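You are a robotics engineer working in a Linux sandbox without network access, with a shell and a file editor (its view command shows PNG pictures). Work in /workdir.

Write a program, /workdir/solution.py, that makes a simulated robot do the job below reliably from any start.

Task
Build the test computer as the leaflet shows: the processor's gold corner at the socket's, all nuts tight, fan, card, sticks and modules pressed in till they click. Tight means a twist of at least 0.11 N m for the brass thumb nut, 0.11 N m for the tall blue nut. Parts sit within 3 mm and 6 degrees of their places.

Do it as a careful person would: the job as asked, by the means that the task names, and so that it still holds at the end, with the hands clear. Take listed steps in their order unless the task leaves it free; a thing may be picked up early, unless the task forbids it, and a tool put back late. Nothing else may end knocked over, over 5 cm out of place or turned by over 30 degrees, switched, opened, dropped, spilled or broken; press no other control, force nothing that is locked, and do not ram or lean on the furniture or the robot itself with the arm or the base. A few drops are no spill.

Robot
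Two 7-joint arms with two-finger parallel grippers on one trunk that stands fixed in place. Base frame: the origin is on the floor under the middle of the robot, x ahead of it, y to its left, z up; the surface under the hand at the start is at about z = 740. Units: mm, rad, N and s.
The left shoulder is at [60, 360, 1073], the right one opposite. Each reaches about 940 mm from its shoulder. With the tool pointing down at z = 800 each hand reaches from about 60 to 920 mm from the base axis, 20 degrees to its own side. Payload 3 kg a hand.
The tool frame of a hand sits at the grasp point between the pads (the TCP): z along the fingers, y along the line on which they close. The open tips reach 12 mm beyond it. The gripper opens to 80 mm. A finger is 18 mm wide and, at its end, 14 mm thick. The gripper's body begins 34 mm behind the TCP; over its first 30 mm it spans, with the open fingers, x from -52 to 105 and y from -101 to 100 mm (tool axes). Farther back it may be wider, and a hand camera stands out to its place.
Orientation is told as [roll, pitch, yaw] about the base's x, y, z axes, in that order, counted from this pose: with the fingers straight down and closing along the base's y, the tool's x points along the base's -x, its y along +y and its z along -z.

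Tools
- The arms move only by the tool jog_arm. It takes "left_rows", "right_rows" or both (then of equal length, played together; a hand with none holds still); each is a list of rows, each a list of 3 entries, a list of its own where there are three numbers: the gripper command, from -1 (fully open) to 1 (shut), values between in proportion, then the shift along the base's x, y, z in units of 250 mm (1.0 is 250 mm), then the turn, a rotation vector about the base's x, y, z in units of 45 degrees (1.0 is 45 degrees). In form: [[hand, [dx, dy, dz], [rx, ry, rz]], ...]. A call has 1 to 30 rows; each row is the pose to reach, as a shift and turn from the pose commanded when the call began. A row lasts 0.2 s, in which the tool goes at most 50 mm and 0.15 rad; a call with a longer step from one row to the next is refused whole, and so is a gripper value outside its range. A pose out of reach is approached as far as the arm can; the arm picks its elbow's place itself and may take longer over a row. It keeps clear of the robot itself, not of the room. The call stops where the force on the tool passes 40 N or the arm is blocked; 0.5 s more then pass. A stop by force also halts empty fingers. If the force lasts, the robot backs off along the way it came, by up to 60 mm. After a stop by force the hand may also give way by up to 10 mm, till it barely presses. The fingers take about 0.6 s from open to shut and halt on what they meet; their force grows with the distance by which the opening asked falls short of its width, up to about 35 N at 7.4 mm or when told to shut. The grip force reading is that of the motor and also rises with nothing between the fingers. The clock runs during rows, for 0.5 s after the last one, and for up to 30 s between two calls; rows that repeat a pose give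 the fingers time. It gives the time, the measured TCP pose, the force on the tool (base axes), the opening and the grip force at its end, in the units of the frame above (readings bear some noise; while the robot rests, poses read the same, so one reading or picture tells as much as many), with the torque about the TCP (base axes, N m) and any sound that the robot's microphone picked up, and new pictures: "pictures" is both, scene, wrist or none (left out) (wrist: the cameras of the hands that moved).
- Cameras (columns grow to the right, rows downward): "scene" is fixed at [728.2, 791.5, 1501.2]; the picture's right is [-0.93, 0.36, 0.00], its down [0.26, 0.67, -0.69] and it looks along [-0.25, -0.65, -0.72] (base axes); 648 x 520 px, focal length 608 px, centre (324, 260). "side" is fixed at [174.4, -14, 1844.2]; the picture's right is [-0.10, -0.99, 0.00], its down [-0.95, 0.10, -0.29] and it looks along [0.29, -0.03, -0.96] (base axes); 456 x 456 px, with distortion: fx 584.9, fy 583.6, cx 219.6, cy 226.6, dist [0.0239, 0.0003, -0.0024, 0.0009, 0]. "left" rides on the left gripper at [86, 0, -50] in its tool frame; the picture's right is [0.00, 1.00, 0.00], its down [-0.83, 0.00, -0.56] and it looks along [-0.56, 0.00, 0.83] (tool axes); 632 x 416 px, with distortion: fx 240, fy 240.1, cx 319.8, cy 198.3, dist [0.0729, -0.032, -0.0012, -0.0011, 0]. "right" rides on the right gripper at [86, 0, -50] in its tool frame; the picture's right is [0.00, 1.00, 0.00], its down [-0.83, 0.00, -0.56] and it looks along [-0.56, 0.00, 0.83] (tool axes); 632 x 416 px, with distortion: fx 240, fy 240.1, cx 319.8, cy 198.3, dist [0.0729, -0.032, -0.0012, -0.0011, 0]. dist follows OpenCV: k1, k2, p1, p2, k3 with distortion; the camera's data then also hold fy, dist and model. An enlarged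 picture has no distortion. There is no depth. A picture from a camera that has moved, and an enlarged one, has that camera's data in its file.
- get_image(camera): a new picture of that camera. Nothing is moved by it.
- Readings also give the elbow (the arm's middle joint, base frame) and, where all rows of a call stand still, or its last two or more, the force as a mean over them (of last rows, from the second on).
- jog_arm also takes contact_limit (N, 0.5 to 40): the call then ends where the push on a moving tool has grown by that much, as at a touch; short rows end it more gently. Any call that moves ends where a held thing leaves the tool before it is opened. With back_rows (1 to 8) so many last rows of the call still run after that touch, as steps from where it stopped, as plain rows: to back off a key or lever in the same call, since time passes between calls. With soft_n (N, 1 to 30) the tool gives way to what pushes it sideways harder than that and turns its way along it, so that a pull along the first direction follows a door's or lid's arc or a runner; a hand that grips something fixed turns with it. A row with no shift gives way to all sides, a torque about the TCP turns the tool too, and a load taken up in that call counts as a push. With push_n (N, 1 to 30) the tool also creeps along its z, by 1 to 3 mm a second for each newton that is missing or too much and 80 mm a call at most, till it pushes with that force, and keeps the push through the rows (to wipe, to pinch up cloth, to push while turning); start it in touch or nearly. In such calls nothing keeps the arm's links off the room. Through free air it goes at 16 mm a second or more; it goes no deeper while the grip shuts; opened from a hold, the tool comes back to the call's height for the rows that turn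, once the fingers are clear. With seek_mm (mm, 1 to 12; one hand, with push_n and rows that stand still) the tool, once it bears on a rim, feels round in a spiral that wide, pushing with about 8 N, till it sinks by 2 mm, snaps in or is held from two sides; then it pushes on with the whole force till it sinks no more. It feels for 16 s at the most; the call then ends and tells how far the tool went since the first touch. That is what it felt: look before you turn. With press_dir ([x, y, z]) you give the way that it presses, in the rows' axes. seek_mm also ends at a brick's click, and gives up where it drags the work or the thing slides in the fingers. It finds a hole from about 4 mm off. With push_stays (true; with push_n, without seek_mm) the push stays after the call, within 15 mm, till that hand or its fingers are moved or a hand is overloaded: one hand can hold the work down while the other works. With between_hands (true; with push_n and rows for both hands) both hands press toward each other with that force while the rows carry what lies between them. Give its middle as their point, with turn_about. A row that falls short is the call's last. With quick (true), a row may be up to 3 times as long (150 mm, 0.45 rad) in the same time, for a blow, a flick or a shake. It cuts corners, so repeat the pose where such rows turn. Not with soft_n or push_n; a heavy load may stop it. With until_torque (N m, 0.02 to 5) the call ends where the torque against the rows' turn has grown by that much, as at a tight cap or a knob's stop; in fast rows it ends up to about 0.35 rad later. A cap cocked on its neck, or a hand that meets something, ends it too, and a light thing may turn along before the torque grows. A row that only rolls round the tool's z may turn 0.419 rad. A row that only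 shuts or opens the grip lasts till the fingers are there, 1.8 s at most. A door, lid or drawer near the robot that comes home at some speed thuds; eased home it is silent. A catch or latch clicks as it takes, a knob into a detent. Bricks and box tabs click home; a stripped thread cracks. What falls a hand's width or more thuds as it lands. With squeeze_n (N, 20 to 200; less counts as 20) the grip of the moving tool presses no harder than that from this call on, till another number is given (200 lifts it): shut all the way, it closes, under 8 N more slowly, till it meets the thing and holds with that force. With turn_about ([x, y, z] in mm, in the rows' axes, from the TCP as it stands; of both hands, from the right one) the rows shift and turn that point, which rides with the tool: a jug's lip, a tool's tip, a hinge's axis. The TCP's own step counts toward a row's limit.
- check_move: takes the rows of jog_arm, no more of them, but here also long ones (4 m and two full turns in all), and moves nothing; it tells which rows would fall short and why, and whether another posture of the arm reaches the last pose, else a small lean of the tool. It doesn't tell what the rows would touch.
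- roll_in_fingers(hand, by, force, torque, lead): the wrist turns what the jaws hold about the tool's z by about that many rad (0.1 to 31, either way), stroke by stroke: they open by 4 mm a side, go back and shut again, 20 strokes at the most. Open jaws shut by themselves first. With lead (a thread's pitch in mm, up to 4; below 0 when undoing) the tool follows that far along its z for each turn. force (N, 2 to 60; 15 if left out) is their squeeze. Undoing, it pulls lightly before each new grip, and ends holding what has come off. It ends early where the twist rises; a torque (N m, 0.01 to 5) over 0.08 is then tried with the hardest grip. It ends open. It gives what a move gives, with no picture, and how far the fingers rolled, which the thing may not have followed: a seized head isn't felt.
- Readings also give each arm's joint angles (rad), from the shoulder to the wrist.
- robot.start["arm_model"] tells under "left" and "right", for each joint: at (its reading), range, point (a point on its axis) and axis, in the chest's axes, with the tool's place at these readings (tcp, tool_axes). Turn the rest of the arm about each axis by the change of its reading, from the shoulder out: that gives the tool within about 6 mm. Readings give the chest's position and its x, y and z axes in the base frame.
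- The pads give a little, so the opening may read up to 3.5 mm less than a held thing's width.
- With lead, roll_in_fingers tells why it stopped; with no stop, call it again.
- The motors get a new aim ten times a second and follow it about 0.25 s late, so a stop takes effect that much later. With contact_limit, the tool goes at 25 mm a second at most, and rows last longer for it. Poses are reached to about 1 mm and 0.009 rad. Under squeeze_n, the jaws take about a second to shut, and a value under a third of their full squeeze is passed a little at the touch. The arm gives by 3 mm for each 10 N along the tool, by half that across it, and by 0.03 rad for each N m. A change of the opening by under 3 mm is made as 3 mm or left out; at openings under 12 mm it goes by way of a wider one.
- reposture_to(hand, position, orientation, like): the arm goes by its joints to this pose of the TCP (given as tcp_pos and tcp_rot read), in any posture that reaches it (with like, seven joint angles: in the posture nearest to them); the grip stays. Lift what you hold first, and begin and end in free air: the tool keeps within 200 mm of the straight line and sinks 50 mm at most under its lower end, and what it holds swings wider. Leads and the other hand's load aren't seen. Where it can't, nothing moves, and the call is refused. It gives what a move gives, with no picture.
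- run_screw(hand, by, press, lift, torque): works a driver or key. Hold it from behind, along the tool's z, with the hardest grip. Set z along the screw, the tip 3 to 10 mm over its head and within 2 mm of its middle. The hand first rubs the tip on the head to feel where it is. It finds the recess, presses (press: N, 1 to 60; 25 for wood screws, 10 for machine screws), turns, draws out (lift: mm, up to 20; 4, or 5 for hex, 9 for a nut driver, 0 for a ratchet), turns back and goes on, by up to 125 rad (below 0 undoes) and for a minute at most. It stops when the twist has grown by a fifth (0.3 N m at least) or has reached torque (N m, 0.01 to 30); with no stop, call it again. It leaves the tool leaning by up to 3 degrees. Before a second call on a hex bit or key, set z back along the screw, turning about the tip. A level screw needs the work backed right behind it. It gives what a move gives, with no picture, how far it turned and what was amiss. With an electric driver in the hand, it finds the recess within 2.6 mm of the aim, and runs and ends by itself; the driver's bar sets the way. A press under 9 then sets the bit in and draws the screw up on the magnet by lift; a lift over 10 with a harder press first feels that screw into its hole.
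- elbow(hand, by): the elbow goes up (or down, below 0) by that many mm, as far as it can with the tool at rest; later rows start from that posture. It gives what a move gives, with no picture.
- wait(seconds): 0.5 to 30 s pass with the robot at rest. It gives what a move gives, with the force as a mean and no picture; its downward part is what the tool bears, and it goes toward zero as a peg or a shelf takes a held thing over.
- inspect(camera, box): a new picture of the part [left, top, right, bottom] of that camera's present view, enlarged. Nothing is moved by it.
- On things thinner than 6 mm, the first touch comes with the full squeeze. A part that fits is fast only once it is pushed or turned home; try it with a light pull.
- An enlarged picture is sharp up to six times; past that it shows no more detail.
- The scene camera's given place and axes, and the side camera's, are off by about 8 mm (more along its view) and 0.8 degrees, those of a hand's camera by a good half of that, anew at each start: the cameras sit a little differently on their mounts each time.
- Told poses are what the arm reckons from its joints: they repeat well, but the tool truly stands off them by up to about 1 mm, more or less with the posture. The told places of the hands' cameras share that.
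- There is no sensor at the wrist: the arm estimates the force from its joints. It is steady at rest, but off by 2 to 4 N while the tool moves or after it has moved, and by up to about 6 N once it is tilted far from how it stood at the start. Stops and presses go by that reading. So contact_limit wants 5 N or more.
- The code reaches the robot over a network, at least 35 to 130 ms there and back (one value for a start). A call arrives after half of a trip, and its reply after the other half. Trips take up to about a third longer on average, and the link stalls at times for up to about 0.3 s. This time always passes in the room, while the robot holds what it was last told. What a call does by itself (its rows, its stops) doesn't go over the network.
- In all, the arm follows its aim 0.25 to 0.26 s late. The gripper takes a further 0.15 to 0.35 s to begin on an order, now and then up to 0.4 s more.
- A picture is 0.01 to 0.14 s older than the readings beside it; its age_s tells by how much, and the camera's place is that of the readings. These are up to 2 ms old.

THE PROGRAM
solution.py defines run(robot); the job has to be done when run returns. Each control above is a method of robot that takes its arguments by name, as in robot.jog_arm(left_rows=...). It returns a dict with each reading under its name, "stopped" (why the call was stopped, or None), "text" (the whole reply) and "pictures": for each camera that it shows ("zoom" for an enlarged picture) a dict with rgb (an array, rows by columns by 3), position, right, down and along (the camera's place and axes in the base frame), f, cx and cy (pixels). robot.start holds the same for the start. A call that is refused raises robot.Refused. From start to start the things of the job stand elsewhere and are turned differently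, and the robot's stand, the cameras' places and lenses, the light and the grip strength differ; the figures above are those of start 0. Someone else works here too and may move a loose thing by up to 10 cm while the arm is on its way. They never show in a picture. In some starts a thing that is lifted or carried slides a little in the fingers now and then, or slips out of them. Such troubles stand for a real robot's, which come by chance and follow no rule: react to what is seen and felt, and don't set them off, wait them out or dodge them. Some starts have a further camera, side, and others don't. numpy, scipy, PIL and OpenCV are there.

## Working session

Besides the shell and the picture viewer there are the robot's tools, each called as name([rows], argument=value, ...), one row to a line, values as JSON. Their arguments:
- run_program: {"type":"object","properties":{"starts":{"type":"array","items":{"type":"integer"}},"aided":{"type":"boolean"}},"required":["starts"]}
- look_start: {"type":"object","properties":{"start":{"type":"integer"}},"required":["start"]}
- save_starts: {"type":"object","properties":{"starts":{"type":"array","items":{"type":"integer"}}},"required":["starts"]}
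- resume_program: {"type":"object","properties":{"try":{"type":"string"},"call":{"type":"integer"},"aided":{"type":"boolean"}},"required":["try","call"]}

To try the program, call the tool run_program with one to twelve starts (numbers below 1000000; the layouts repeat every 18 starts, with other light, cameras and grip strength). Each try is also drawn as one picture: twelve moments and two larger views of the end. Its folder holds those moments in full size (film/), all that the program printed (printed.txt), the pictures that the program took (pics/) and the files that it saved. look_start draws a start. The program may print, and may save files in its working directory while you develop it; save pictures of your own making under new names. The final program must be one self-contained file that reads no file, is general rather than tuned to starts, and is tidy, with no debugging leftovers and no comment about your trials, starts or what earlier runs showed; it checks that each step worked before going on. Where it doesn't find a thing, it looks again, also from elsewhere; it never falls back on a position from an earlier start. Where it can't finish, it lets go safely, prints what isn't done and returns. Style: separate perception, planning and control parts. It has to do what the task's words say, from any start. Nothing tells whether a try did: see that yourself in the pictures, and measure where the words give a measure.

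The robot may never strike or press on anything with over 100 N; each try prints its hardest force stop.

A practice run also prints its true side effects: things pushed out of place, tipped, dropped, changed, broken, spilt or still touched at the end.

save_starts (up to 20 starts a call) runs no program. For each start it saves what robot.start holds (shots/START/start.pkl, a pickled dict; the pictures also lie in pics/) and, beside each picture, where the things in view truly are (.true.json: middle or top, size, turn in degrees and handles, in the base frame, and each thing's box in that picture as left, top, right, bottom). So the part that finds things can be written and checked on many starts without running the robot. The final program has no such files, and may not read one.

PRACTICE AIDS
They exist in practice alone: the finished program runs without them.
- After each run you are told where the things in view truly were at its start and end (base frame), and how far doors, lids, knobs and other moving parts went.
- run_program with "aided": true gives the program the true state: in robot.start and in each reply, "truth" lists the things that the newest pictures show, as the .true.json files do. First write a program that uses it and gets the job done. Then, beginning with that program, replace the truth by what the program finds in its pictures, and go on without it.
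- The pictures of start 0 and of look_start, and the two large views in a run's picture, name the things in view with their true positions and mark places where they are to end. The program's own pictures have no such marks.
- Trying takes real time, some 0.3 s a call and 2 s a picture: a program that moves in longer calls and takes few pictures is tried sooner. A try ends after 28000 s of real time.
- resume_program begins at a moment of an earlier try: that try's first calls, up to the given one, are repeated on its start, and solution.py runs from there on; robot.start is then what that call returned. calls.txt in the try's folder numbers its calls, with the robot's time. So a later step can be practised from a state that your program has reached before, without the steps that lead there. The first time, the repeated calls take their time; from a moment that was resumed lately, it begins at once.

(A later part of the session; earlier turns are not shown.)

run_program(starts=[48,49,50,51,52,53], aided=true)

```text
start 48: the program ran to its end; ended at 34 s after 31 calls; force stops 0; side effects: none; picture: runs/009_start48/film.png
truly, at the start (base frame, mm): small mainboard middle [619.0, 321.0, 772.0], turned 77.0 degrees; orange board spacer middle [482.0, 307.0, 747.0], turned 35.0 degrees; orange board spacer middle [536.0, 162.0, 747.0], turned -15.0 degrees; small processor middle [623.0, -210.0, 757.0], turned -90.0 degrees; heat sink middle [508.0, -360.0, 755.0], turned -79.0 degrees; brass thumb nut middle [499.0, 139.0, 747.0], turned 99.0 degrees; brass thumb nut middle [606.0, 152.0, 747.0], turned -164.0 degrees; brass thumb nut middle [504.0, 4.0, 747.0], turned -166.0 degrees; brass thumb nut middle [506.0, 63.0, 747.0],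 turned 50.0 degrees; tall blue nut middle [556.0, -30.0, 749.0], turned 75.0 degrees; tall blue nut middle [530.0, -157.0, 749.0], turned -57.0 degrees; white sink fan middle [623.0, -296.0, 752.0], turned -95.0 degrees; blue memory stick middle [767.0, -335.0, 762.0], turned -90.0 degrees; blue memory stick middle [725.0, -335.0, 762.0], turned -90.0 degrees; green network card middle [725.0, -202.0, 776.0], turned -90.0 degrees; yellow power module middle [673.0, -370.0, 764.0], turned -90.0 degrees
truly, at the end (base frame, mm): small mainboard middle [619.0, 321.0, 772.0], turned 77.0 degrees; orange board spacer middle [482.0, 307.0, 747.0], turned 35.0 degrees; orange board spacer middle [536.0, 162.0, 747.0], turned -15.0 degrees; small processor middle [623.0, -210.0, 757.0], turned -90.0 degrees; heat sink middle [508.0, -360.0, 755.0], turned -79.0 degrees; brass thumb nut middle [499.0, 139.0, 747.0], turned 99.0 degrees; brass thumb nut middle [606.0, 152.0, 747.0], turned -164.0 degrees; brass thumb nut middle [504.0, 4.0, 747.0], turned -166.0 degrees; brass thumb nut middle [506.0, 63.0, 747.0], turned 50.0 degrees; tall blue nut middle [556.0, -30.0, 749.0], turned 75.0 degrees; tall blue nut middle [530.0, -157.0, 749.0], turned -57.0 degrees; white sink fan middle [623.0, -296.0, 752.0], turned -95.0 degrees; blue memory stick middle [767.0, -335.0, 762.0], turned -90.0 degrees; blue memory stick middle [725.0, -335.0, 762.0], turned -90.0 degrees; green network card middle [725.0, -202.0, 776.0], turned -90.0 degrees; yellow power module middle [673.0, -370.0, 764.0], turned -90.0 degrees

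start 49: the program ran to its end; ended at 33 s after 31 calls; force stops 0; side effects: none; picture: runs/009_start49/film.png
truly, at the start (base frame, mm): small mainboard middle [541.0, 238.0, 769.0], turned -176.0 degrees; orange board spacer middle [467.0, 395.0, 747.0], turned -27.0 degrees; orange board spacer middle [421.0, 15.0, 747.0], turned -25.0 degrees; orange board spacer middle [632.0, 146.0, 747.0], turned 59.0 degrees; orange board spacer middle [485.0, 132.0, 747.0], turned 85.0 degrees; small processor middle [573.0, -210.0, 757.0], turned -90.0 degrees; heat sink middle [466.0, -242.0, 755.0], turned 73.0 degrees; brass thumb nut middle [509.0, 67.0, 747.0], turned -8.0 degrees; brass thumb nut middle [465.0, 60.0, 747.0], turned -41.0 degrees; brass thumb nut middle [504.0, -18.0, 747.0], turned -91.0 degrees; brass thumb nut middle [489.0, -131.0, 747.0], turned -132.0 degrees; tall blue nut middle [456.0, -76.0, 749.0], turned 110.0 degrees; tall blue nut middle [443.0, -134.0, 749.0], turned 1.0 degrees; white sink fan middle [564.0, -337.0, 752.0], turned 106.0 degrees; blue memory stick middle [717.0, -335.0, 762.0], turned -90.0 degrees; blue memory stick middle [675.0, -335.0, 762.0], turned -90.0 degrees
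truly, at the end (base frame, mm): small mainboard middle [541.0, 238.0, 769.0], turned -176.0 degrees; orange board spacer middle [467.0, 395.0, 747.0], turned -27.0 degrees; orange board spacer middle [421.0, 15.0, 747.0], turned -25.0 degrees; orange board spacer middle [632.0, 146.0, 747.0], turned 59.0 degrees; orange board spacer middle [485.0, 132.0, 747.0], turned 85.0 degrees; small processor middle [573.0, -210.0, 757.0], turned -90.0 degrees; heat sink middle [466.0, -242.0, 755.0], turned 73.0 degrees; brass thumb nut middle [509.0, 67.0, 747.0], turned -8.0 degrees; brass thumb nut middle [465.0, 60.0, 747.0], turned -41.0 degrees; brass thumb nut middle [504.0, -18.0, 747.0], turned -91.0 degrees; brass thumb nut middle [489.0, -131.0, 747.0], turned -132.0 degrees; tall blue nut middle [456.0, -76.0, 749.0], turned 110.0 degrees; tall blue nut middle [443.0, -134.0, 749.0], turned 1.0 degrees; white sink fan middle [564.0, -337.0, 752.0], turned 106.0 degrees; blue memory stick middle [717.0, -335.0, 762.0], turned -90.0 degrees; blue memory stick middle [675.0, -335.0, 762.0], turned -90.0 degrees

start 50: the program ran to its end; ended at 37 s after 31 calls; force stops 0; side effects: none; picture: runs/009_start50/film.png
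truly, at the start (base frame, mm): small mainboard middle [745.0, 339.0, 770.0], turned 86.0 degrees; orange board spacer middle [615.0, 377.0, 747.0], turned -92.0 degrees; orange board spacer middle [592.0, 342.0, 747.0], turned -109.0 degrees; orange board spacer middle [540.0, 183.0, 747.0], turned 52.0 degrees; orange board spacer middle [576.0, 407.0, 747.0], turned 39.0 degrees; small processor middle [673.0, -210.0, 757.0], turned -90.0 degrees; heat sink middle [564.0, -420.0, 755.0], turned 9.0 degrees; brass thumb nut middle [557.0, 25.0, 747.0], turned -159.0 degrees; brass thumb nut middle [601.0, 66.0, 747.0], turned -155.0 degrees; brass thumb nut middle [600.0, -4.0, 747.0], turned -127.0 degrees; brass thumb nut middle [539.0, -70.0, 747.0], turned 134.0 degrees; tall blue nut middle [601.0, -60.0, 749.0], turned 175.0 degrees; tall blue nut middle [585.0, -193.0, 749.0], turned 107.0 degrees; white sink fan middle [675.0, -305.0, 752.0], turned -84.0 degrees; blue memory stick middle [817.0, -335.0, 762.0], turned -90.0 degrees; blue memory stick middle [775.0, -335.0, 762.0], turned -90.0 degrees
truly, at the end (base frame, mm): small mainboard middle [745.0, 339.0, 770.0], turned 86.0 degrees; orange board spacer middle [615.0, 377.0, 747.0], turned -92.0 degrees; orange board spacer middle [592.0, 342.0, 747.0], turned -109.0 degrees; orange board spacer middle [540.0, 183.0, 747.0], turned 52.0 degrees; orange board spacer middle [576.0, 407.0, 747.0], turned 39.0 degrees; small processor middle [673.0, -210.0, 757.0], turned -90.0 degrees; heat sink middle [564.0, -420.0, 755.0], turned 9.0 degrees; brass thumb nut middle [557.0, 25.0, 747.0], turned -159.0 degrees; brass thumb nut middle [601.0, 66.0, 747.0], turned -155.0 degrees; brass thumb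 nut middle [600.0, -4.0, 747.0], turned -127.0 degrees; brass thumb nut middle [539.0, -70.0, 747.0], turned 134.0 degrees; tall blue nut middle [601.0, -60.0, 749.0], turned 175.0 degrees; tall blue nut middle [585.0, -193.0, 749.0], turned 107.0 degrees; white sink fan middle [675.0, -305.0, 752.0], turned -84.0 degrees; blue memory stick middle [817.0, -335.0, 762.0], turned -90.0 degrees; blue memory stick middle [775.0, -335.0, 762.0], turned -90.0 degrees

start 51: the program ran to its end; ended at 33 s after 31 calls; force stops 0; side effects: none; picture: runs/009_start51/film.png
truly, at the start (base frame, mm): small mainboard middle [536.0, 302.0, 768.0], turned -101.0 degrees; orange board spacer middle [552.0, 213.0, 747.0], turned -83.0 degrees; orange board spacer middle [752.0, 157.0, 747.0], turned 110.0 degrees; orange board spacer middle [705.0, 130.0, 747.0], turned 149.0 degrees; small processor middle [623.0, -210.0, 757.0], turned -90.0 degrees; heat sink middle [510.0, -349.0, 755.0], turned 92.0 degrees; brass thumb nut middle [558.0, -40.0, 747.0], turned 71.0 degrees; brass thumb nut middle [631.0, 136.0, 747.0], turned 21.0 degrees; brass thumb nut middle [492.0, 57.0, 747.0], turned 66.0 degrees; brass thumb nut middle [510.0, 1.0, 747.0], turned 180.0 degrees; tall blue nut middle [555.0, 29.0, 755.0], turned -61.0 degrees; tall blue nut middle [498.0, -76.0, 749.0], turned -1.0 degrees; white sink fan middle [604.0, -310.0, 752.0], turned 51.0 degrees; blue memory stick middle [767.0, -335.0, 762.0], turned -90.0 degrees; blue memory stick middle [725.0, -335.0, 762.0], turned -90.0 degrees; green network card middle [725.0, -202.0, 776.0], turned -90.0 degrees
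truly, at the end (base frame, mm): small mainboard middle [536.0, 302.0, 768.0], turned -101.0 degrees; orange board spacer middle [752.0, 157.0, 747.0], turned 110.0 degrees; orange board spacer middle [705.0, 130.0, 747.0], turned 149.0 degrees; small processor middle [623.0, -210.0, 757.0], turned -90.0 degrees; heat sink middle [510.0, -349.0, 755.0], turned 92.0 degrees; brass thumb nut middle [558.0, -40.0, 747.0], turned 71.0 degrees; brass thumb nut middle [631.0, 136.0, 747.0], turned 21.0 degrees; brass thumb nut middle [492.0, 57.0, 747.0], turned 66.0 degrees; brass thumb nut middle [510.0, 1.0, 747.0], turned 180.0 degrees; tall blue nut middle [555.0, 29.0, 755.0], turned -61.0 degrees; tall blue nut middle [498.0, -76.0, 749.0], turned -1.0 degrees; white sink fan middle [604.0, -310.0, 752.0], turned 51.0 degrees; blue memory stick middle [767.0, -335.0, 762.0], turned -90.0 degrees; blue memory stick middle [725.0, -335.0, 762.0], turned -90.0 degrees; green network card middle [725.0, -202.0, 776.0], turned -90.0 degrees; yellow power module middle [673.0, -434.0, 750.0], turned 127.0 degrees

start 52: the program ran to its end; ended at 35 s after 31 calls; force stops 0; side effects: none; picture: runs/009_start52/film.png
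truly, at the start (base frame, mm): small mainboard middle [540.0, 478.0, 765.0], turned -44.0 degrees; orange board spacer middle [447.0, 398.0, 747.0], turned 107.0 degrees; orange board spacer middle [417.0, 127.0, 747.0], turned -61.0 degrees; orange board spacer middle [680.0, 253.0, 747.0], turned 24.0 degrees; orange board spacer middle [560.0, 178.0, 747.0], turned -10.0 degrees; small processor middle [523.0, -160.0, 757.0], turned -90.0 degrees; heat sink middle [444.0, -196.0, 755.0], turned -84.0 degrees; brass thumb nut middle [502.0, 179.0, 747.0], turned -34.0 degrees; brass thumb nut middle [456.0, 76.0, 747.0], turned -94.0 degrees; brass thumb nut middle [398.0, 39.0, 747.0], turned -110.0 degrees; brass thumb nut middle [407.0, -15.0, 747.0], turned -102.0 degrees; tall blue nut middle [392.0, -78.0, 749.0], turned 131.0 degrees; tall blue nut middle [456.0, -86.0, 749.0], turned 151.0 degrees; white sink fan middle [525.0, -264.0, 752.0], turned -95.0 degrees; blue memory stick middle [667.0, -285.0, 762.0], turned -90.0 degrees; blue memory stick middle [625.0, -285.0, 762.0], turned -90.0 degrees
truly, at the end (base frame, mm): small mainboard middle [540.0, 478.0, 765.0], turned -44.0 degrees; orange board spacer middle [447.0, 398.0, 747.0], turned 107.0 degrees; orange board spacer middle [417.0, 127.0, 747.0], turned -61.0 degrees; orange board spacer middle [680.0, 253.0, 747.0], turned 24.0 degrees; orange board spacer middle [560.0, 178.0, 747.0], turned -10.0 degrees; small processor middle [523.0, -160.0, 757.0], turned -90.0 degrees; heat sink middle [444.0, -196.0, 755.0], turned -84.0 degrees; brass thumb nut middle [502.0, 179.0, 747.0], turned -34.0 degrees; brass thumb nut middle [456.0, 76.0, 747.0], turned -94.0 degrees; brass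 thumb nut middle [398.0, 39.0, 747.0], turned -110.0 degrees; brass thumb nut middle [407.0, -15.0, 747.0], turned -102.0 degrees; tall blue nut middle [392.0, -78.0, 749.0], turned 131.0 degrees; tall blue nut middle [456.0, -86.0, 749.0], turned 151.0 degrees; white sink fan middle [525.0, -264.0, 752.0], turned -95.0 degrees; blue memory stick middle [667.0, -285.0, 762.0], turned -90.0 degrees; blue memory stick middle [625.0, -285.0, 762.0], turned -90.0 degrees

start 53: the program ran to its end; ended at 33 s after 31 calls; force stops 0; side effects: none; picture: runs/009_start53/film.png
truly, at the start (base frame, mm): small mainboard middle [617.0, 428.0, 768.0], turned 145.0 degrees; orange board spacer middle [642.0, 190.0, 747.0], turned -166.0 degrees; orange board spacer middle [476.0, 325.0, 747.0], turned 133.0 degrees; orange board spacer middle [552.0, 347.0, 747.0], turned 119.0 degrees; orange board spacer middle [559.0, 169.0, 747.0], turned -64.0 degrees; small processor middle [623.0, -160.0, 757.0], turned -90.0 degrees; heat sink middle [521.0, -254.0, 755.0], turned 100.0 degrees; brass thumb nut middle [499.0, 208.0, 747.0], turned 101.0 degrees; brass thumb nut middle [490.0, 87.0, 747.0], turned 169.0 degrees; brass thumb nut middle [495.0, -54.0, 747.0], turned -23.0 degrees; brass thumb nut middle [554.0, 93.0, 747.0], turned -55.0 degrees; tall blue nut middle [547.0, -29.0, 749.0], turned 113.0 degrees; tall blue nut middle [496.0, -149.0, 749.0], turned -131.0 degrees; white sink fan middle [612.0, -265.0, 752.0], turned -87.0 degrees; blue memory stick middle [767.0, -285.0, 762.0], turned -90.0 degrees; blue memory stick middle [725.0, -285.0, 762.0], turned -90.0 degrees
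truly, at the end (base frame, mm): small mainboard middle [617.0, 428.0, 768.0], turned 145.0 degrees; orange board spacer middle [642.0, 190.0, 747.0], turned -166.0 degrees; orange board spacer middle [476.0, 325.0, 747.0], turned 133.0 degrees; orange board spacer middle [552.0, 347.0, 747.0], turned 119.0 degrees; orange board spacer middle [559.0, 169.0, 747.0], turned -64.0 degrees; small processor middle [623.0, -160.0, 757.0], turned -90.0 degrees; heat sink middle [521.0, -254.0, 755.0], turned 100.0 degrees; brass thumb nut middle [499.0, 208.0, 747.0], turned 101.0 degrees; brass thumb nut middle [490.0, 87.0, 747.0], turned 169.0 degrees; brass thumb nut middle [495.0, -54.0, 747.0], turned -23.0 degrees; brass thumb nut middle [554.0, 93.0, 747.0], turned -55.0 degrees; tall blue nut middle [547.0, -29.0, 749.0], turned 113.0 degrees; tall blue nut middle [496.0, -149.0, 749.0], turned -131.0 degrees; white sink fan middle [612.0, -265.0, 752.0], turned -87.0 degrees; blue memory stick middle [767.0, -285.0, 762.0], turned -90.0 degrees; blue memory stick middle [725.0, -285.0, 762.0], turned -90.0 degrees
```

```bash
cd /workdir; ls; ls dev src runs | head -80; cat dev/base0.py; cat dev/k0.py
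```

```text
dev
mosaic.py
pics
runs
shots
solution.py
src
start0
v
dev:
ba.py
base0.py
c0.py
e1.py
e2.py
e3.py
e4.py
e5.py
f0.py
k0.py
mont.py

runs:
002_start0
003_start0
004_start0
005_start0
006_start0
006_start18
007_start22
007_start4
007_start9
008_start36
008_start37
008_start38
008_start39
008_start40
008_start41
008_start42
008_start43
008_start44
008_start45
008_start46
008_start47
009_start48
009_start49
009_start50
009_start51
009_start52
009_start53

src:
import numpy as np, pickle, time, os
from scipy.spatial.transform import Rotation as Rot
np.set_printoptions(precision=2,suppress=True,linewidth=200)
R0=np.diag([-1.,1,-1])
def rot(yaw=0,pitch=0,roll=0):
    return Rot.from_euler('ZYX',[yaw,pitch,roll],degrees=True).as_matrix()@R0
def split(R,h):
    z=R[:,2]; ax=np.cross([0,0,-1.],z); n=np.linalg.norm(ax)
    t=ax/n*np.arctan2(n,-z[2]) if n>1e-9 else np.zeros(3)
    Y=Rot.from_rotvec(-t).as_matrix()@R@R0
    y=np.arctan2(Y[1,0],Y[0,0]); mid=np.radians(-55 if h=='left' else 55)
    return (y-mid+np.pi)%(2*np.pi)-np.pi+mid,t
def join(y,t): return Rot.from_rotvec(t).as_matrix()@Rot.from_rotvec([0,0,y]).as_matrix()@R0
class A:
    def __init__(s,robot):
        s.r=robot; s.last=robot.start; s.g={'left':-1,'right':-1}; s.log=[]; s.moves=[]
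    def pose(s,h):
        return np.array(s.last[h+'_tcp_pos']),Rot.from_euler('xyz',s.last[h+'_tcp_rot']).as_matrix()@R0
    def move(s,h,p=None,R=None,g=None,step=40,astep=0.12,extra=0,**kw):
        for it in range(5):
            p0,Ra=s.pose(h); q0=s.last[h+'_joint angles']
            d=(np.array(p,float)-p0) if p is not None else np.zeros(3)
            y0,t0=split(Ra,h); y1,t1=split(R,h) if R is not None else (y0,t0)
            n=max(1,int(np.ceil(max(np.linalg.norm(d)/step,np.hypot(y1-y0,np.linalg.norm(t1-t0))/astep))))
            if g is not None: s.g[h]=g
            rows=[]
            for i in range(min(n,24)):
                f=(i+1)/n
                w=Rot.from_matrix(join(y0+f*(y1-y0),t0+f*(t1-t0))@Ra.T).as_rotvec()
                rows.append([s.g[h],list(d*f/250),list(w/(np.pi/4))])
            rows+=[rows[-1]]*min(extra,30-len(rows))
            s.last=s.r.jog_arm(**{h+'_rows':rows},pictures='none',**kw)
            s.moves.append((h,q0,rows,s.last[h+'_joint angles']))
            if n<=24 or s.last['stopped']: break
        if s.last['stopped']: print('STOP',s.last['stopped'])
        return s.last
    def shot(s,h,box=None,tag=''):
        r=s.r.get_image(camera=h) if box is None else s.r.inspect(camera=h,box=[int(round(v)) for v in box])
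        p=dict(r['pictures'][h if box is None else 'zoom'])
        p['tag']=tag; p['cam']=h; p['zoom']=box is not None
        if h in s.g:
            p['tcp'],p['R']=s.pose(h); p['q']=s.last[h+'_joint angles']; p['w']=s.last[h+'_grip_width']
        p['truth']=r.get('truth')
        s.log.append(p); return p
    def look(s,h,target,dist,yaw=0,tilt=0,**kw):
        R=rot(yaw,34.1-tilt)
        c=np.array(target,float)-dist*(R@np.array([-0.56,0,0.828]))
        return s.move(h,c-R@np.array([86,0,-50.]),R,**kw)
    def zoom(s,h,P,size,tag=''):
        p,R=s.pose(h); c=p+R@np.array([86,0,-50.]); v=R.T@(np.array(P,float)-c)
        z=v@[-0.56,0,0.828]; u=319.8+240*v[1]/z; w=198.3+240*(v@[-0.828,0,-0.56])/z
        hw=min(316,max(52.7,240*size/2/z)); hh=hw*416/632
        u=np.clip(u,hw,632-hw); w=np.clip(w,hh,416-hh)
        return s.shot(h,[u-hw,w-hh,u+hw,w+hh],tag)
    def fingers(s,h):
        for g in (-1,0,1):
            s.move(h,g=g,extra=5); w=s.last[h+'_grip_width']
            p,R=s.pose(h)
            for k in ((-1,1) if g<0.5 else (0,)):
                s.zoom(h,p+R@np.array([0,k*(w/2+8),-3]),60,'finger')
        s.move(h,g=-1,extra=5)
    def save(s,name='log.pkl'):
        pickle.dump(s.log,open(name,'wb')); pickle.dump(s.moves,open('moves.pkl','wb'))
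import numpy as np,pickle
from scipy.spatial.transform import Rotation as Rot
st=pickle.load(open('shots/0/start.pkl','rb'))
def fk(h,q):
    m=st['arm_model'][h]; R=np.eye(3); t=np.zeros(3); pts=[]
    for i in range(7):
        p=R@np.array(m['point'][i])+t; a=R@np.array(m['axis'][i]); pts.append(p)
        Q=Rot.from_rotvec(a/np.linalg.norm(a)*(q[i]-m['at'][i])).as_matrix()
        R=Q@R; t=Q@(t-p)+p
    return np.array(pts+[R@np.array(m['tcp'])+t])+st['chest position']
if __name__=='__main__':
  np.set_printoptions(precision=2,suppress=True,linewidth=200)
  for p in pickle.load(open('runs/005_start0/log.pkl','rb')):
    P=fk(p['cam'],p['q'])
    print(p['cam'],p['tag'],np.array(p['q']),'elb',P[3].round(),'wr',P[4].round(),'tcp',p['tcp'],(P[7]-p['tcp']).round(1))
```

```bash
cd /workdir; cat dev/e5.py; cat dev/mont.py; ls runs/008_start36 runs/008_start36/pics | head -60
```

```text
def run(robot):
    a=A(robot)
    T=robot.start['truth']
    s=max([t['centre'] for t in T if 'stick' in t['name']]); d=np.array([s[0]-717,s[1]+285,0])
    def cam(h,c,pitch,tag):
        R=rot(0,pitch); a.move(h,np.array(c)-R@np.array([86,0,-50.]),R); a.shot(h,[0,0,632,416],tag)
    def fingers(h):
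        for g in (-1,0.7):
            a.move(h,g=g,extra=5); w=a.last[h+'_grip_width']
            p,R=a.pose(h)
            for k in ((-1,1) if g<0.5 else (0,)):
                a.zoom(h,p+R@np.array([0,k*(w/2+10),-8]),90,'finger')
        a.move(h,g=-1,extra=5)
    a.move('right',[480,-300,1050],rot(0))
    cam('left',[520,100,1180],19,'first')
    cam('left',d+[560,150,1090],22,'survey')
    a.shot('left',None,'raw'); a.shot('left',[200,100,500,297],'z2'); a.shot('left',[280,140,386,210],'z6')
    cam('left',d+[540,400,1090],22,'survey')
    cam('left',d+[620,470,1090],10,'survey')
    a.move('left',d+[620,440,910],rot(0,15)); fingers('left')
    a.move('left',[480,350,1050],rot(0))
    cam('right',d+[540,-60,1090],22,'survey')
    cam('right',d+[540,-320,1090],22,'survey')
    a.move('right',d+[640,-320,920],rot(0,12)); fingers('right')
    a.save()
import sys,cv2,numpy as np
# mont.py out cols scale files...
out=sys.argv[1]; cols=int(sys.argv[2]); sc=float(sys.argv[3]); fs=sys.argv[4:]
ims=[cv2.imread(f) for f in fs]
h=max(i.shape[0] for i in ims); w=max(i.shape[1] for i in ims)
H,W=int(h*sc),int(w*sc)
rows=(len(ims)+cols-1)//cols
o=np.zeros((rows*H,cols*W,3),np.uint8)
for k,(i,f) in enumerate(zip(ims,fs)):
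    i=cv2.resize(i,None,fx=sc,fy=sc,interpolation=cv2.INTER_CUBIC if sc>=1 else cv2.INTER_AREA)[:H,:W]
    cv2.putText(i,f.split('/')[-1][:-4],(3,14),0,0.5,(0,255,255),1)
    o[(k//cols)*H:(k//cols)*H+i.shape[0],(k%cols)*W:(k%cols)*W+i.shape[1]]=i
cv2.imwrite(out,o)
runs/008_start36:
calls.txt
film
film.png
log.pkl
moves.pkl
pics
printed.txt
solution.py

runs/008_start36/pics:
000_left.json
000_left.png
000_right.json
000_right.png
000_scene.json
000_scene.png
000_side.json
000_side.png
003_zoom.json
003_zoom.png
006_zoom.json
006_zoom.png
007_left.json
007_left.png
008_zoom.json
008_zoom.png
009_zoom.json
009_zoom.png
011_zoom.json
011_zoom.png
013_zoom.json
013_zoom.png
017_zoom.json
017_zoom.png
018_zoom.json
018_zoom.png
020_zoom.json
020_zoom.png
026_zoom.json
026_zoom.png
028_zoom.json
028_zoom.png
032_zoom.json
032_zoom.png
033_zoom.json
033_zoom.png
035_zoom.json
035_zoom.png
```

View /workdir/v/leaf0.png

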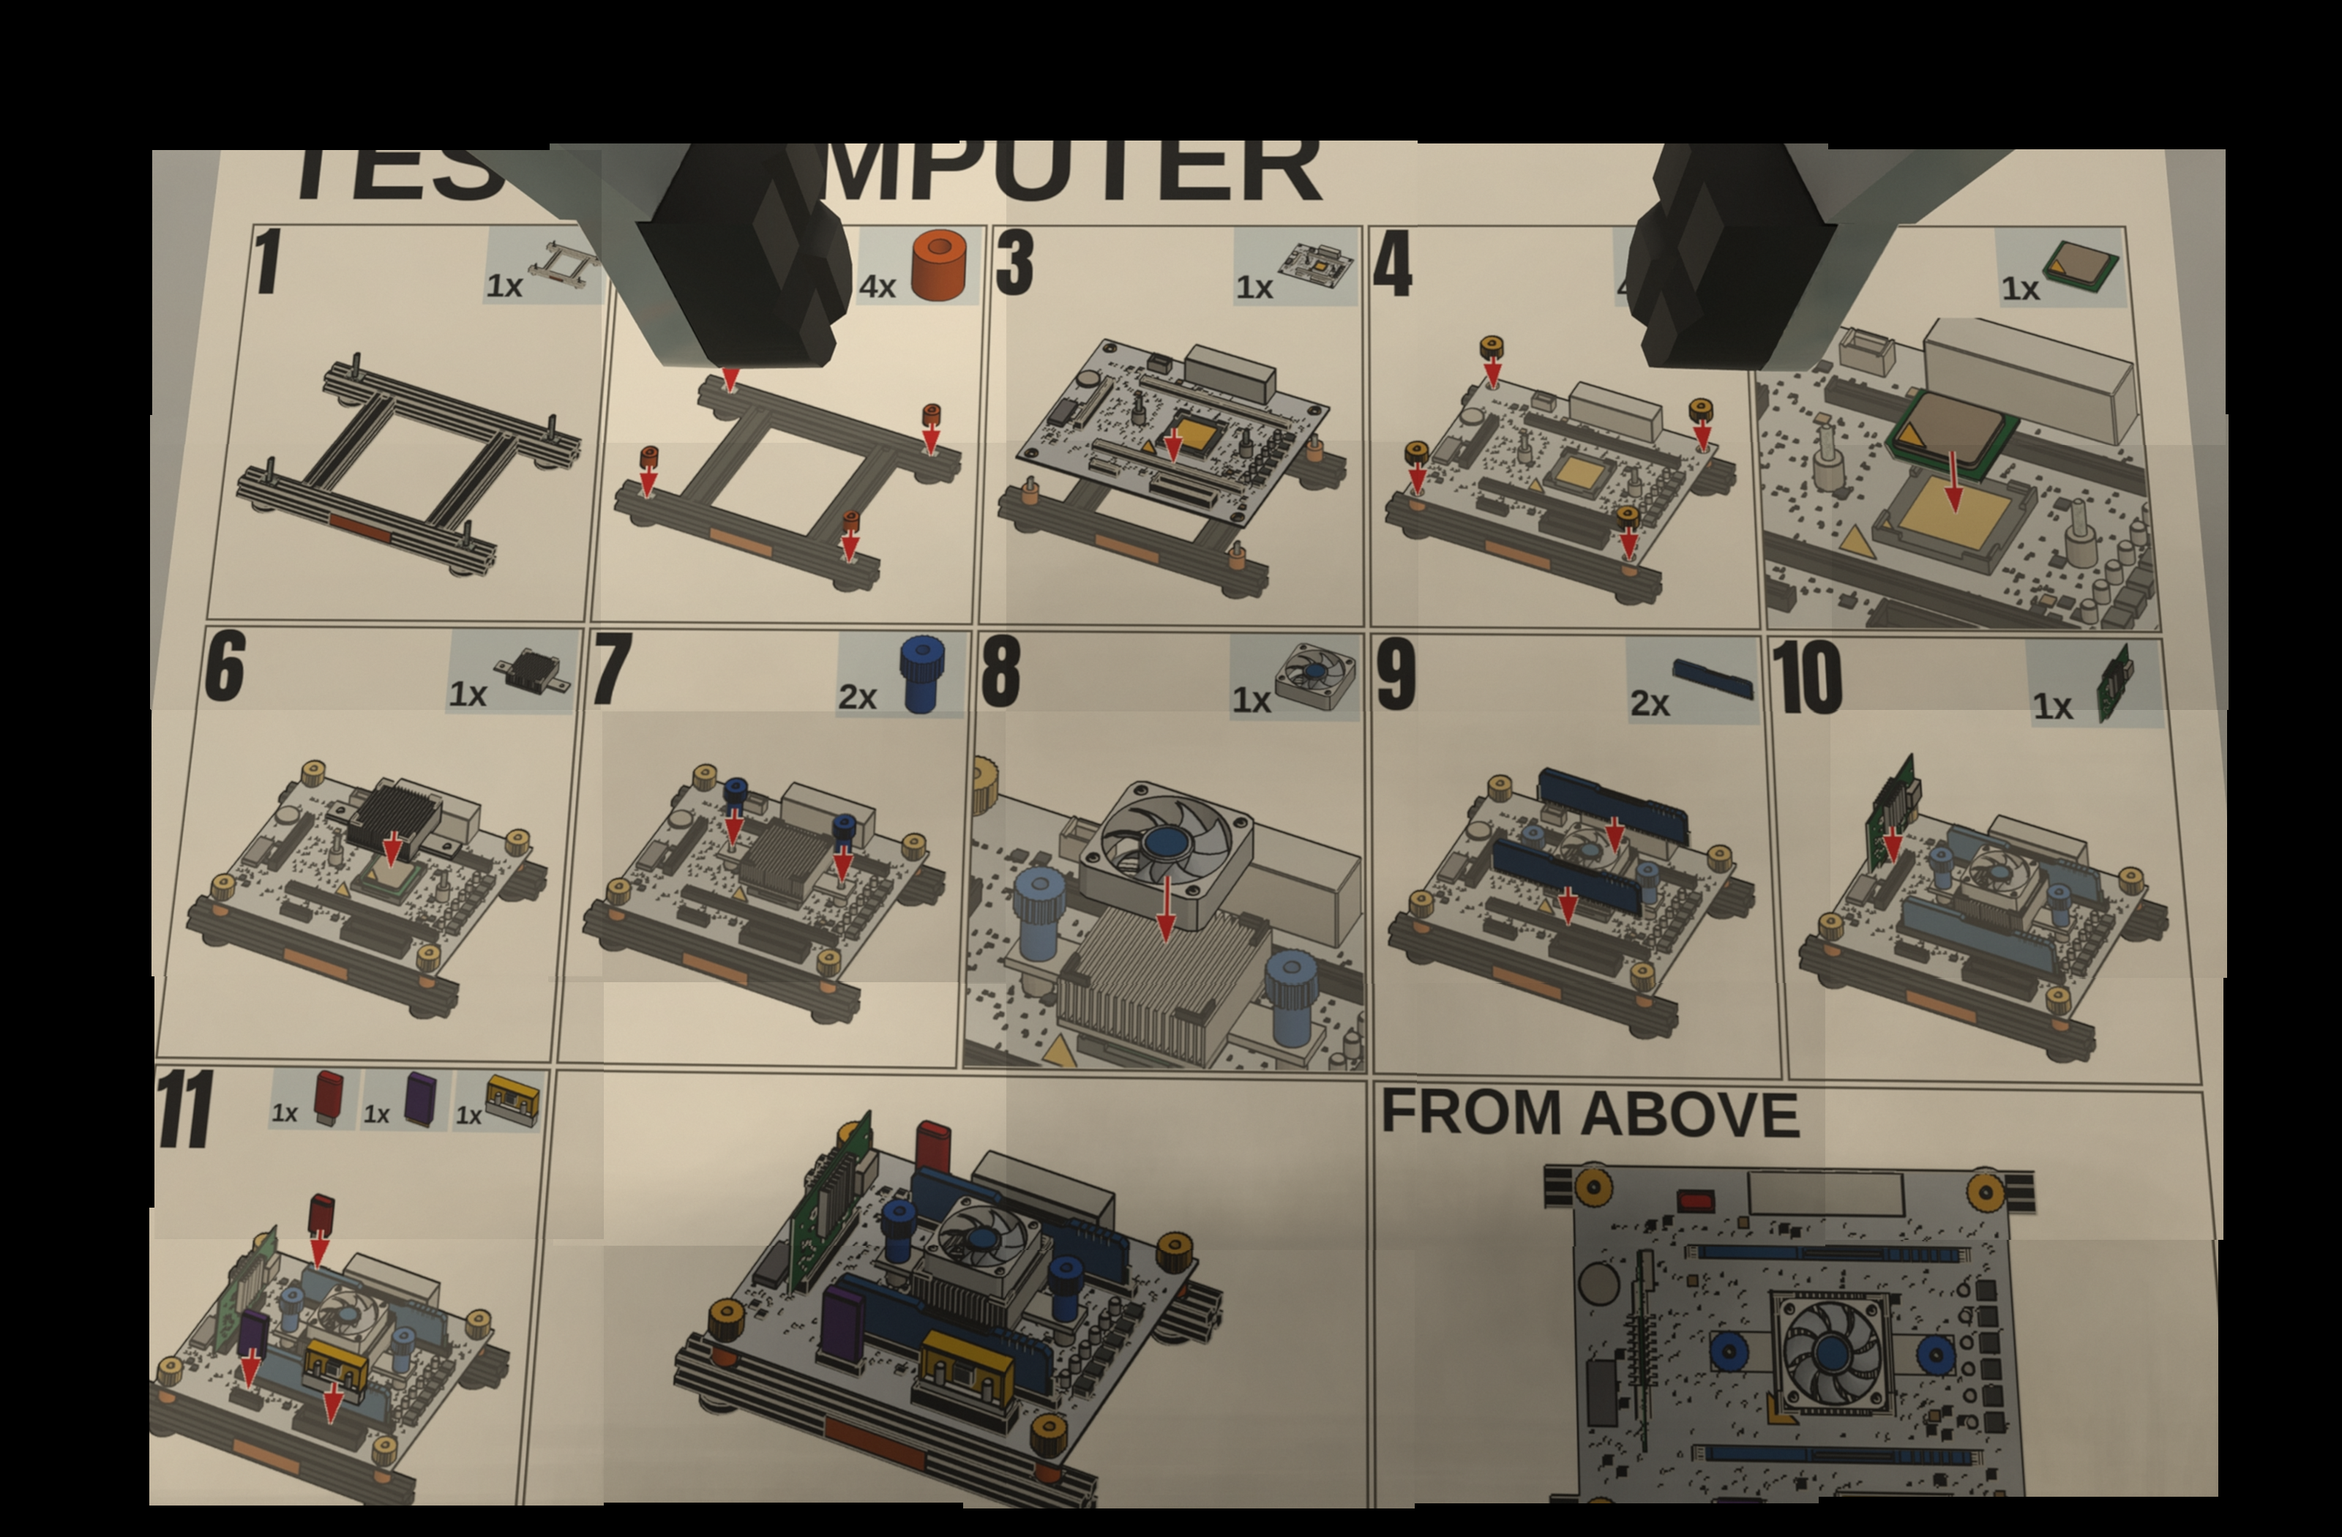

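```bash
cd /workdir; P=runs/008_start36/pics; python3 dev/mont.py v/a.png 2 1 $P/003_zoom.png $P/006_zoom.png $P/011_zoom.png $P/013_zoom.png $P/026_zoom.png $P/028_zoom.png
```

```text
(no output)
```

View /workdir/v/a.png

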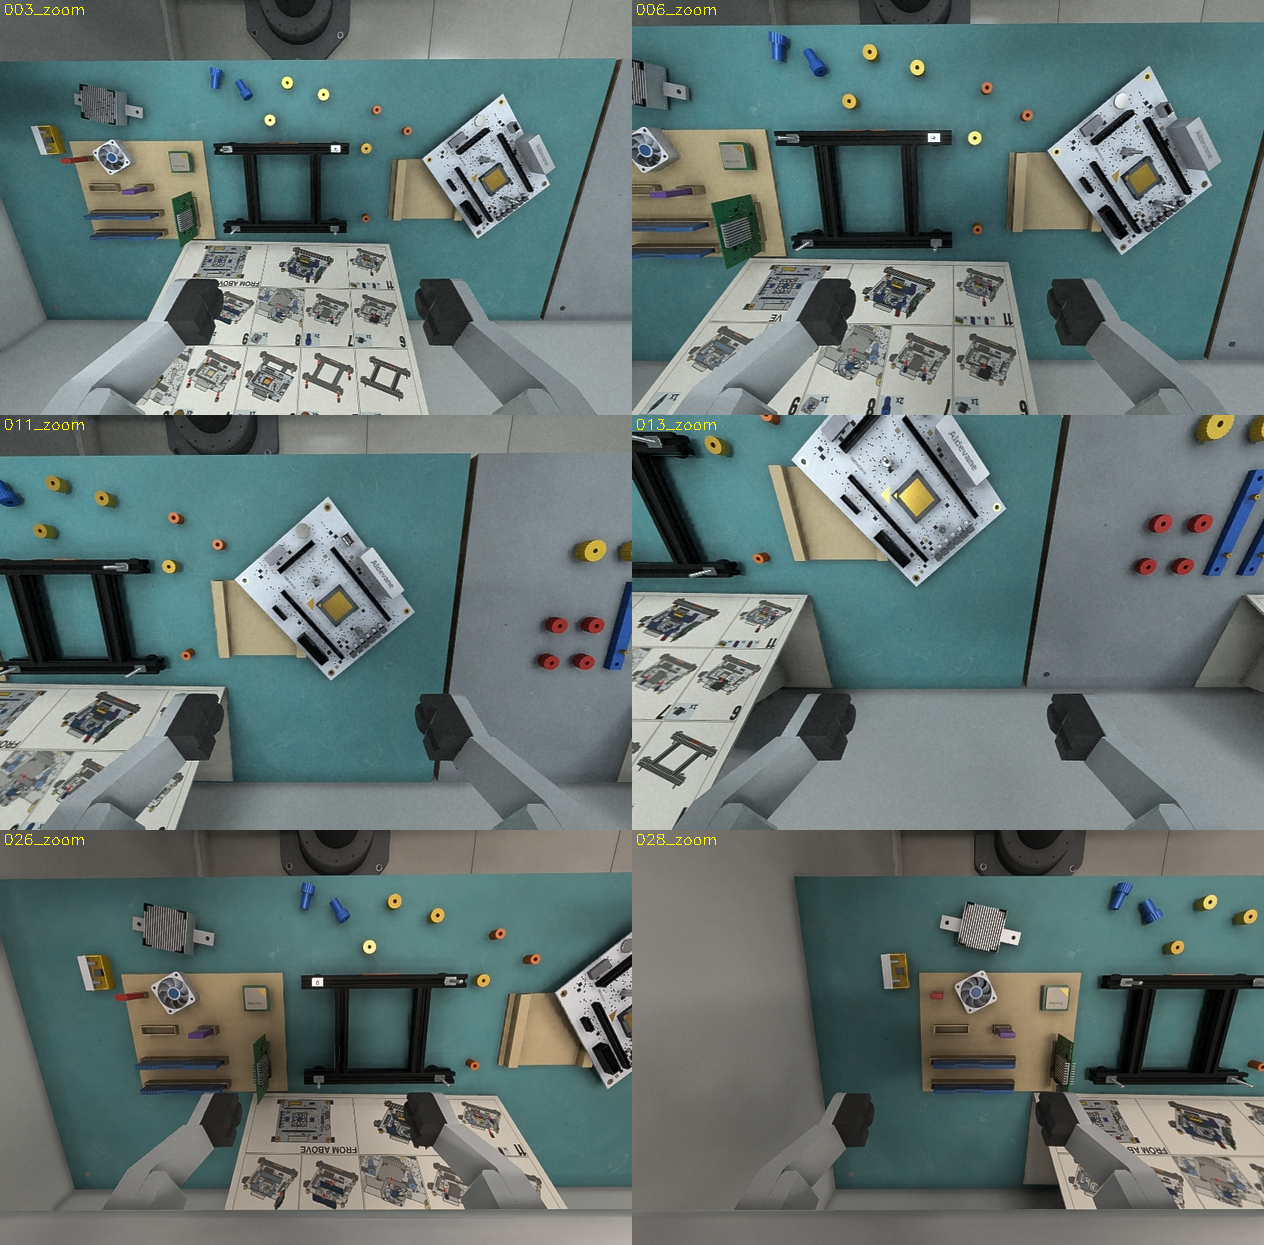

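```bash
cd /workdir; python3 - <<'E'
import pickle,numpy as np,cv2,glob
def ortho(ps,z=745):
    xs=np.arange(340,900,1.6); ys=np.arange(640,-720,-1.6)
    X,Y=np.meshgrid(xs[::-1],ys,indexing='ij'); P=np.stack([X,Y,np.full_like(X,z)],-1)
    best=np.full(X.shape,1e9); out=np.zeros(X.shape+(3,),np.uint8)
    for p in ps:
        d=P-p['position']; zz=d@np.array(p['along']); u=p['cx']+p['f']*(d@np.array(p['right']))/zz; v=p['cy']+p['f']*(d@np.array(p['down']))/zz
        ok=(u>0)&(u<631)&(v>0)&(v<268)
        s=np.where(ok,np.abs(d[...,1]),1e9)
        im=cv2.remap(p['rgb'],u.astype('f4'),v.astype('f4'),cv2.INTER_LINEAR)
        m=s<best; out[m]=im[m]; best=np.minimum(best,s)
    return out
ims=[]
for s in range(36,54):
    L=pickle.load(open(glob.glob(f'runs/00[89]_start{s}')[0]+'/log.pkl','rb'))
    o=ortho([p for p in L if p['tag']=='survey'])[40:]
    o=np.ascontiguousarray(o); cv2.putText(o,str(s%18),(3,20),0,0.7,(255,255,0),2); ims.append(o)
for k in range(2):
    I=ims[9*k:9*k+9]+[np.zeros_like(ims[0])]
    cv2.imwrite(f'v/lay{k}.png',np.vstack([np.hstack(I[2*i:2*i+2]) for i in range(5)])[...,::-1])
E
```

```text
(no output)
```

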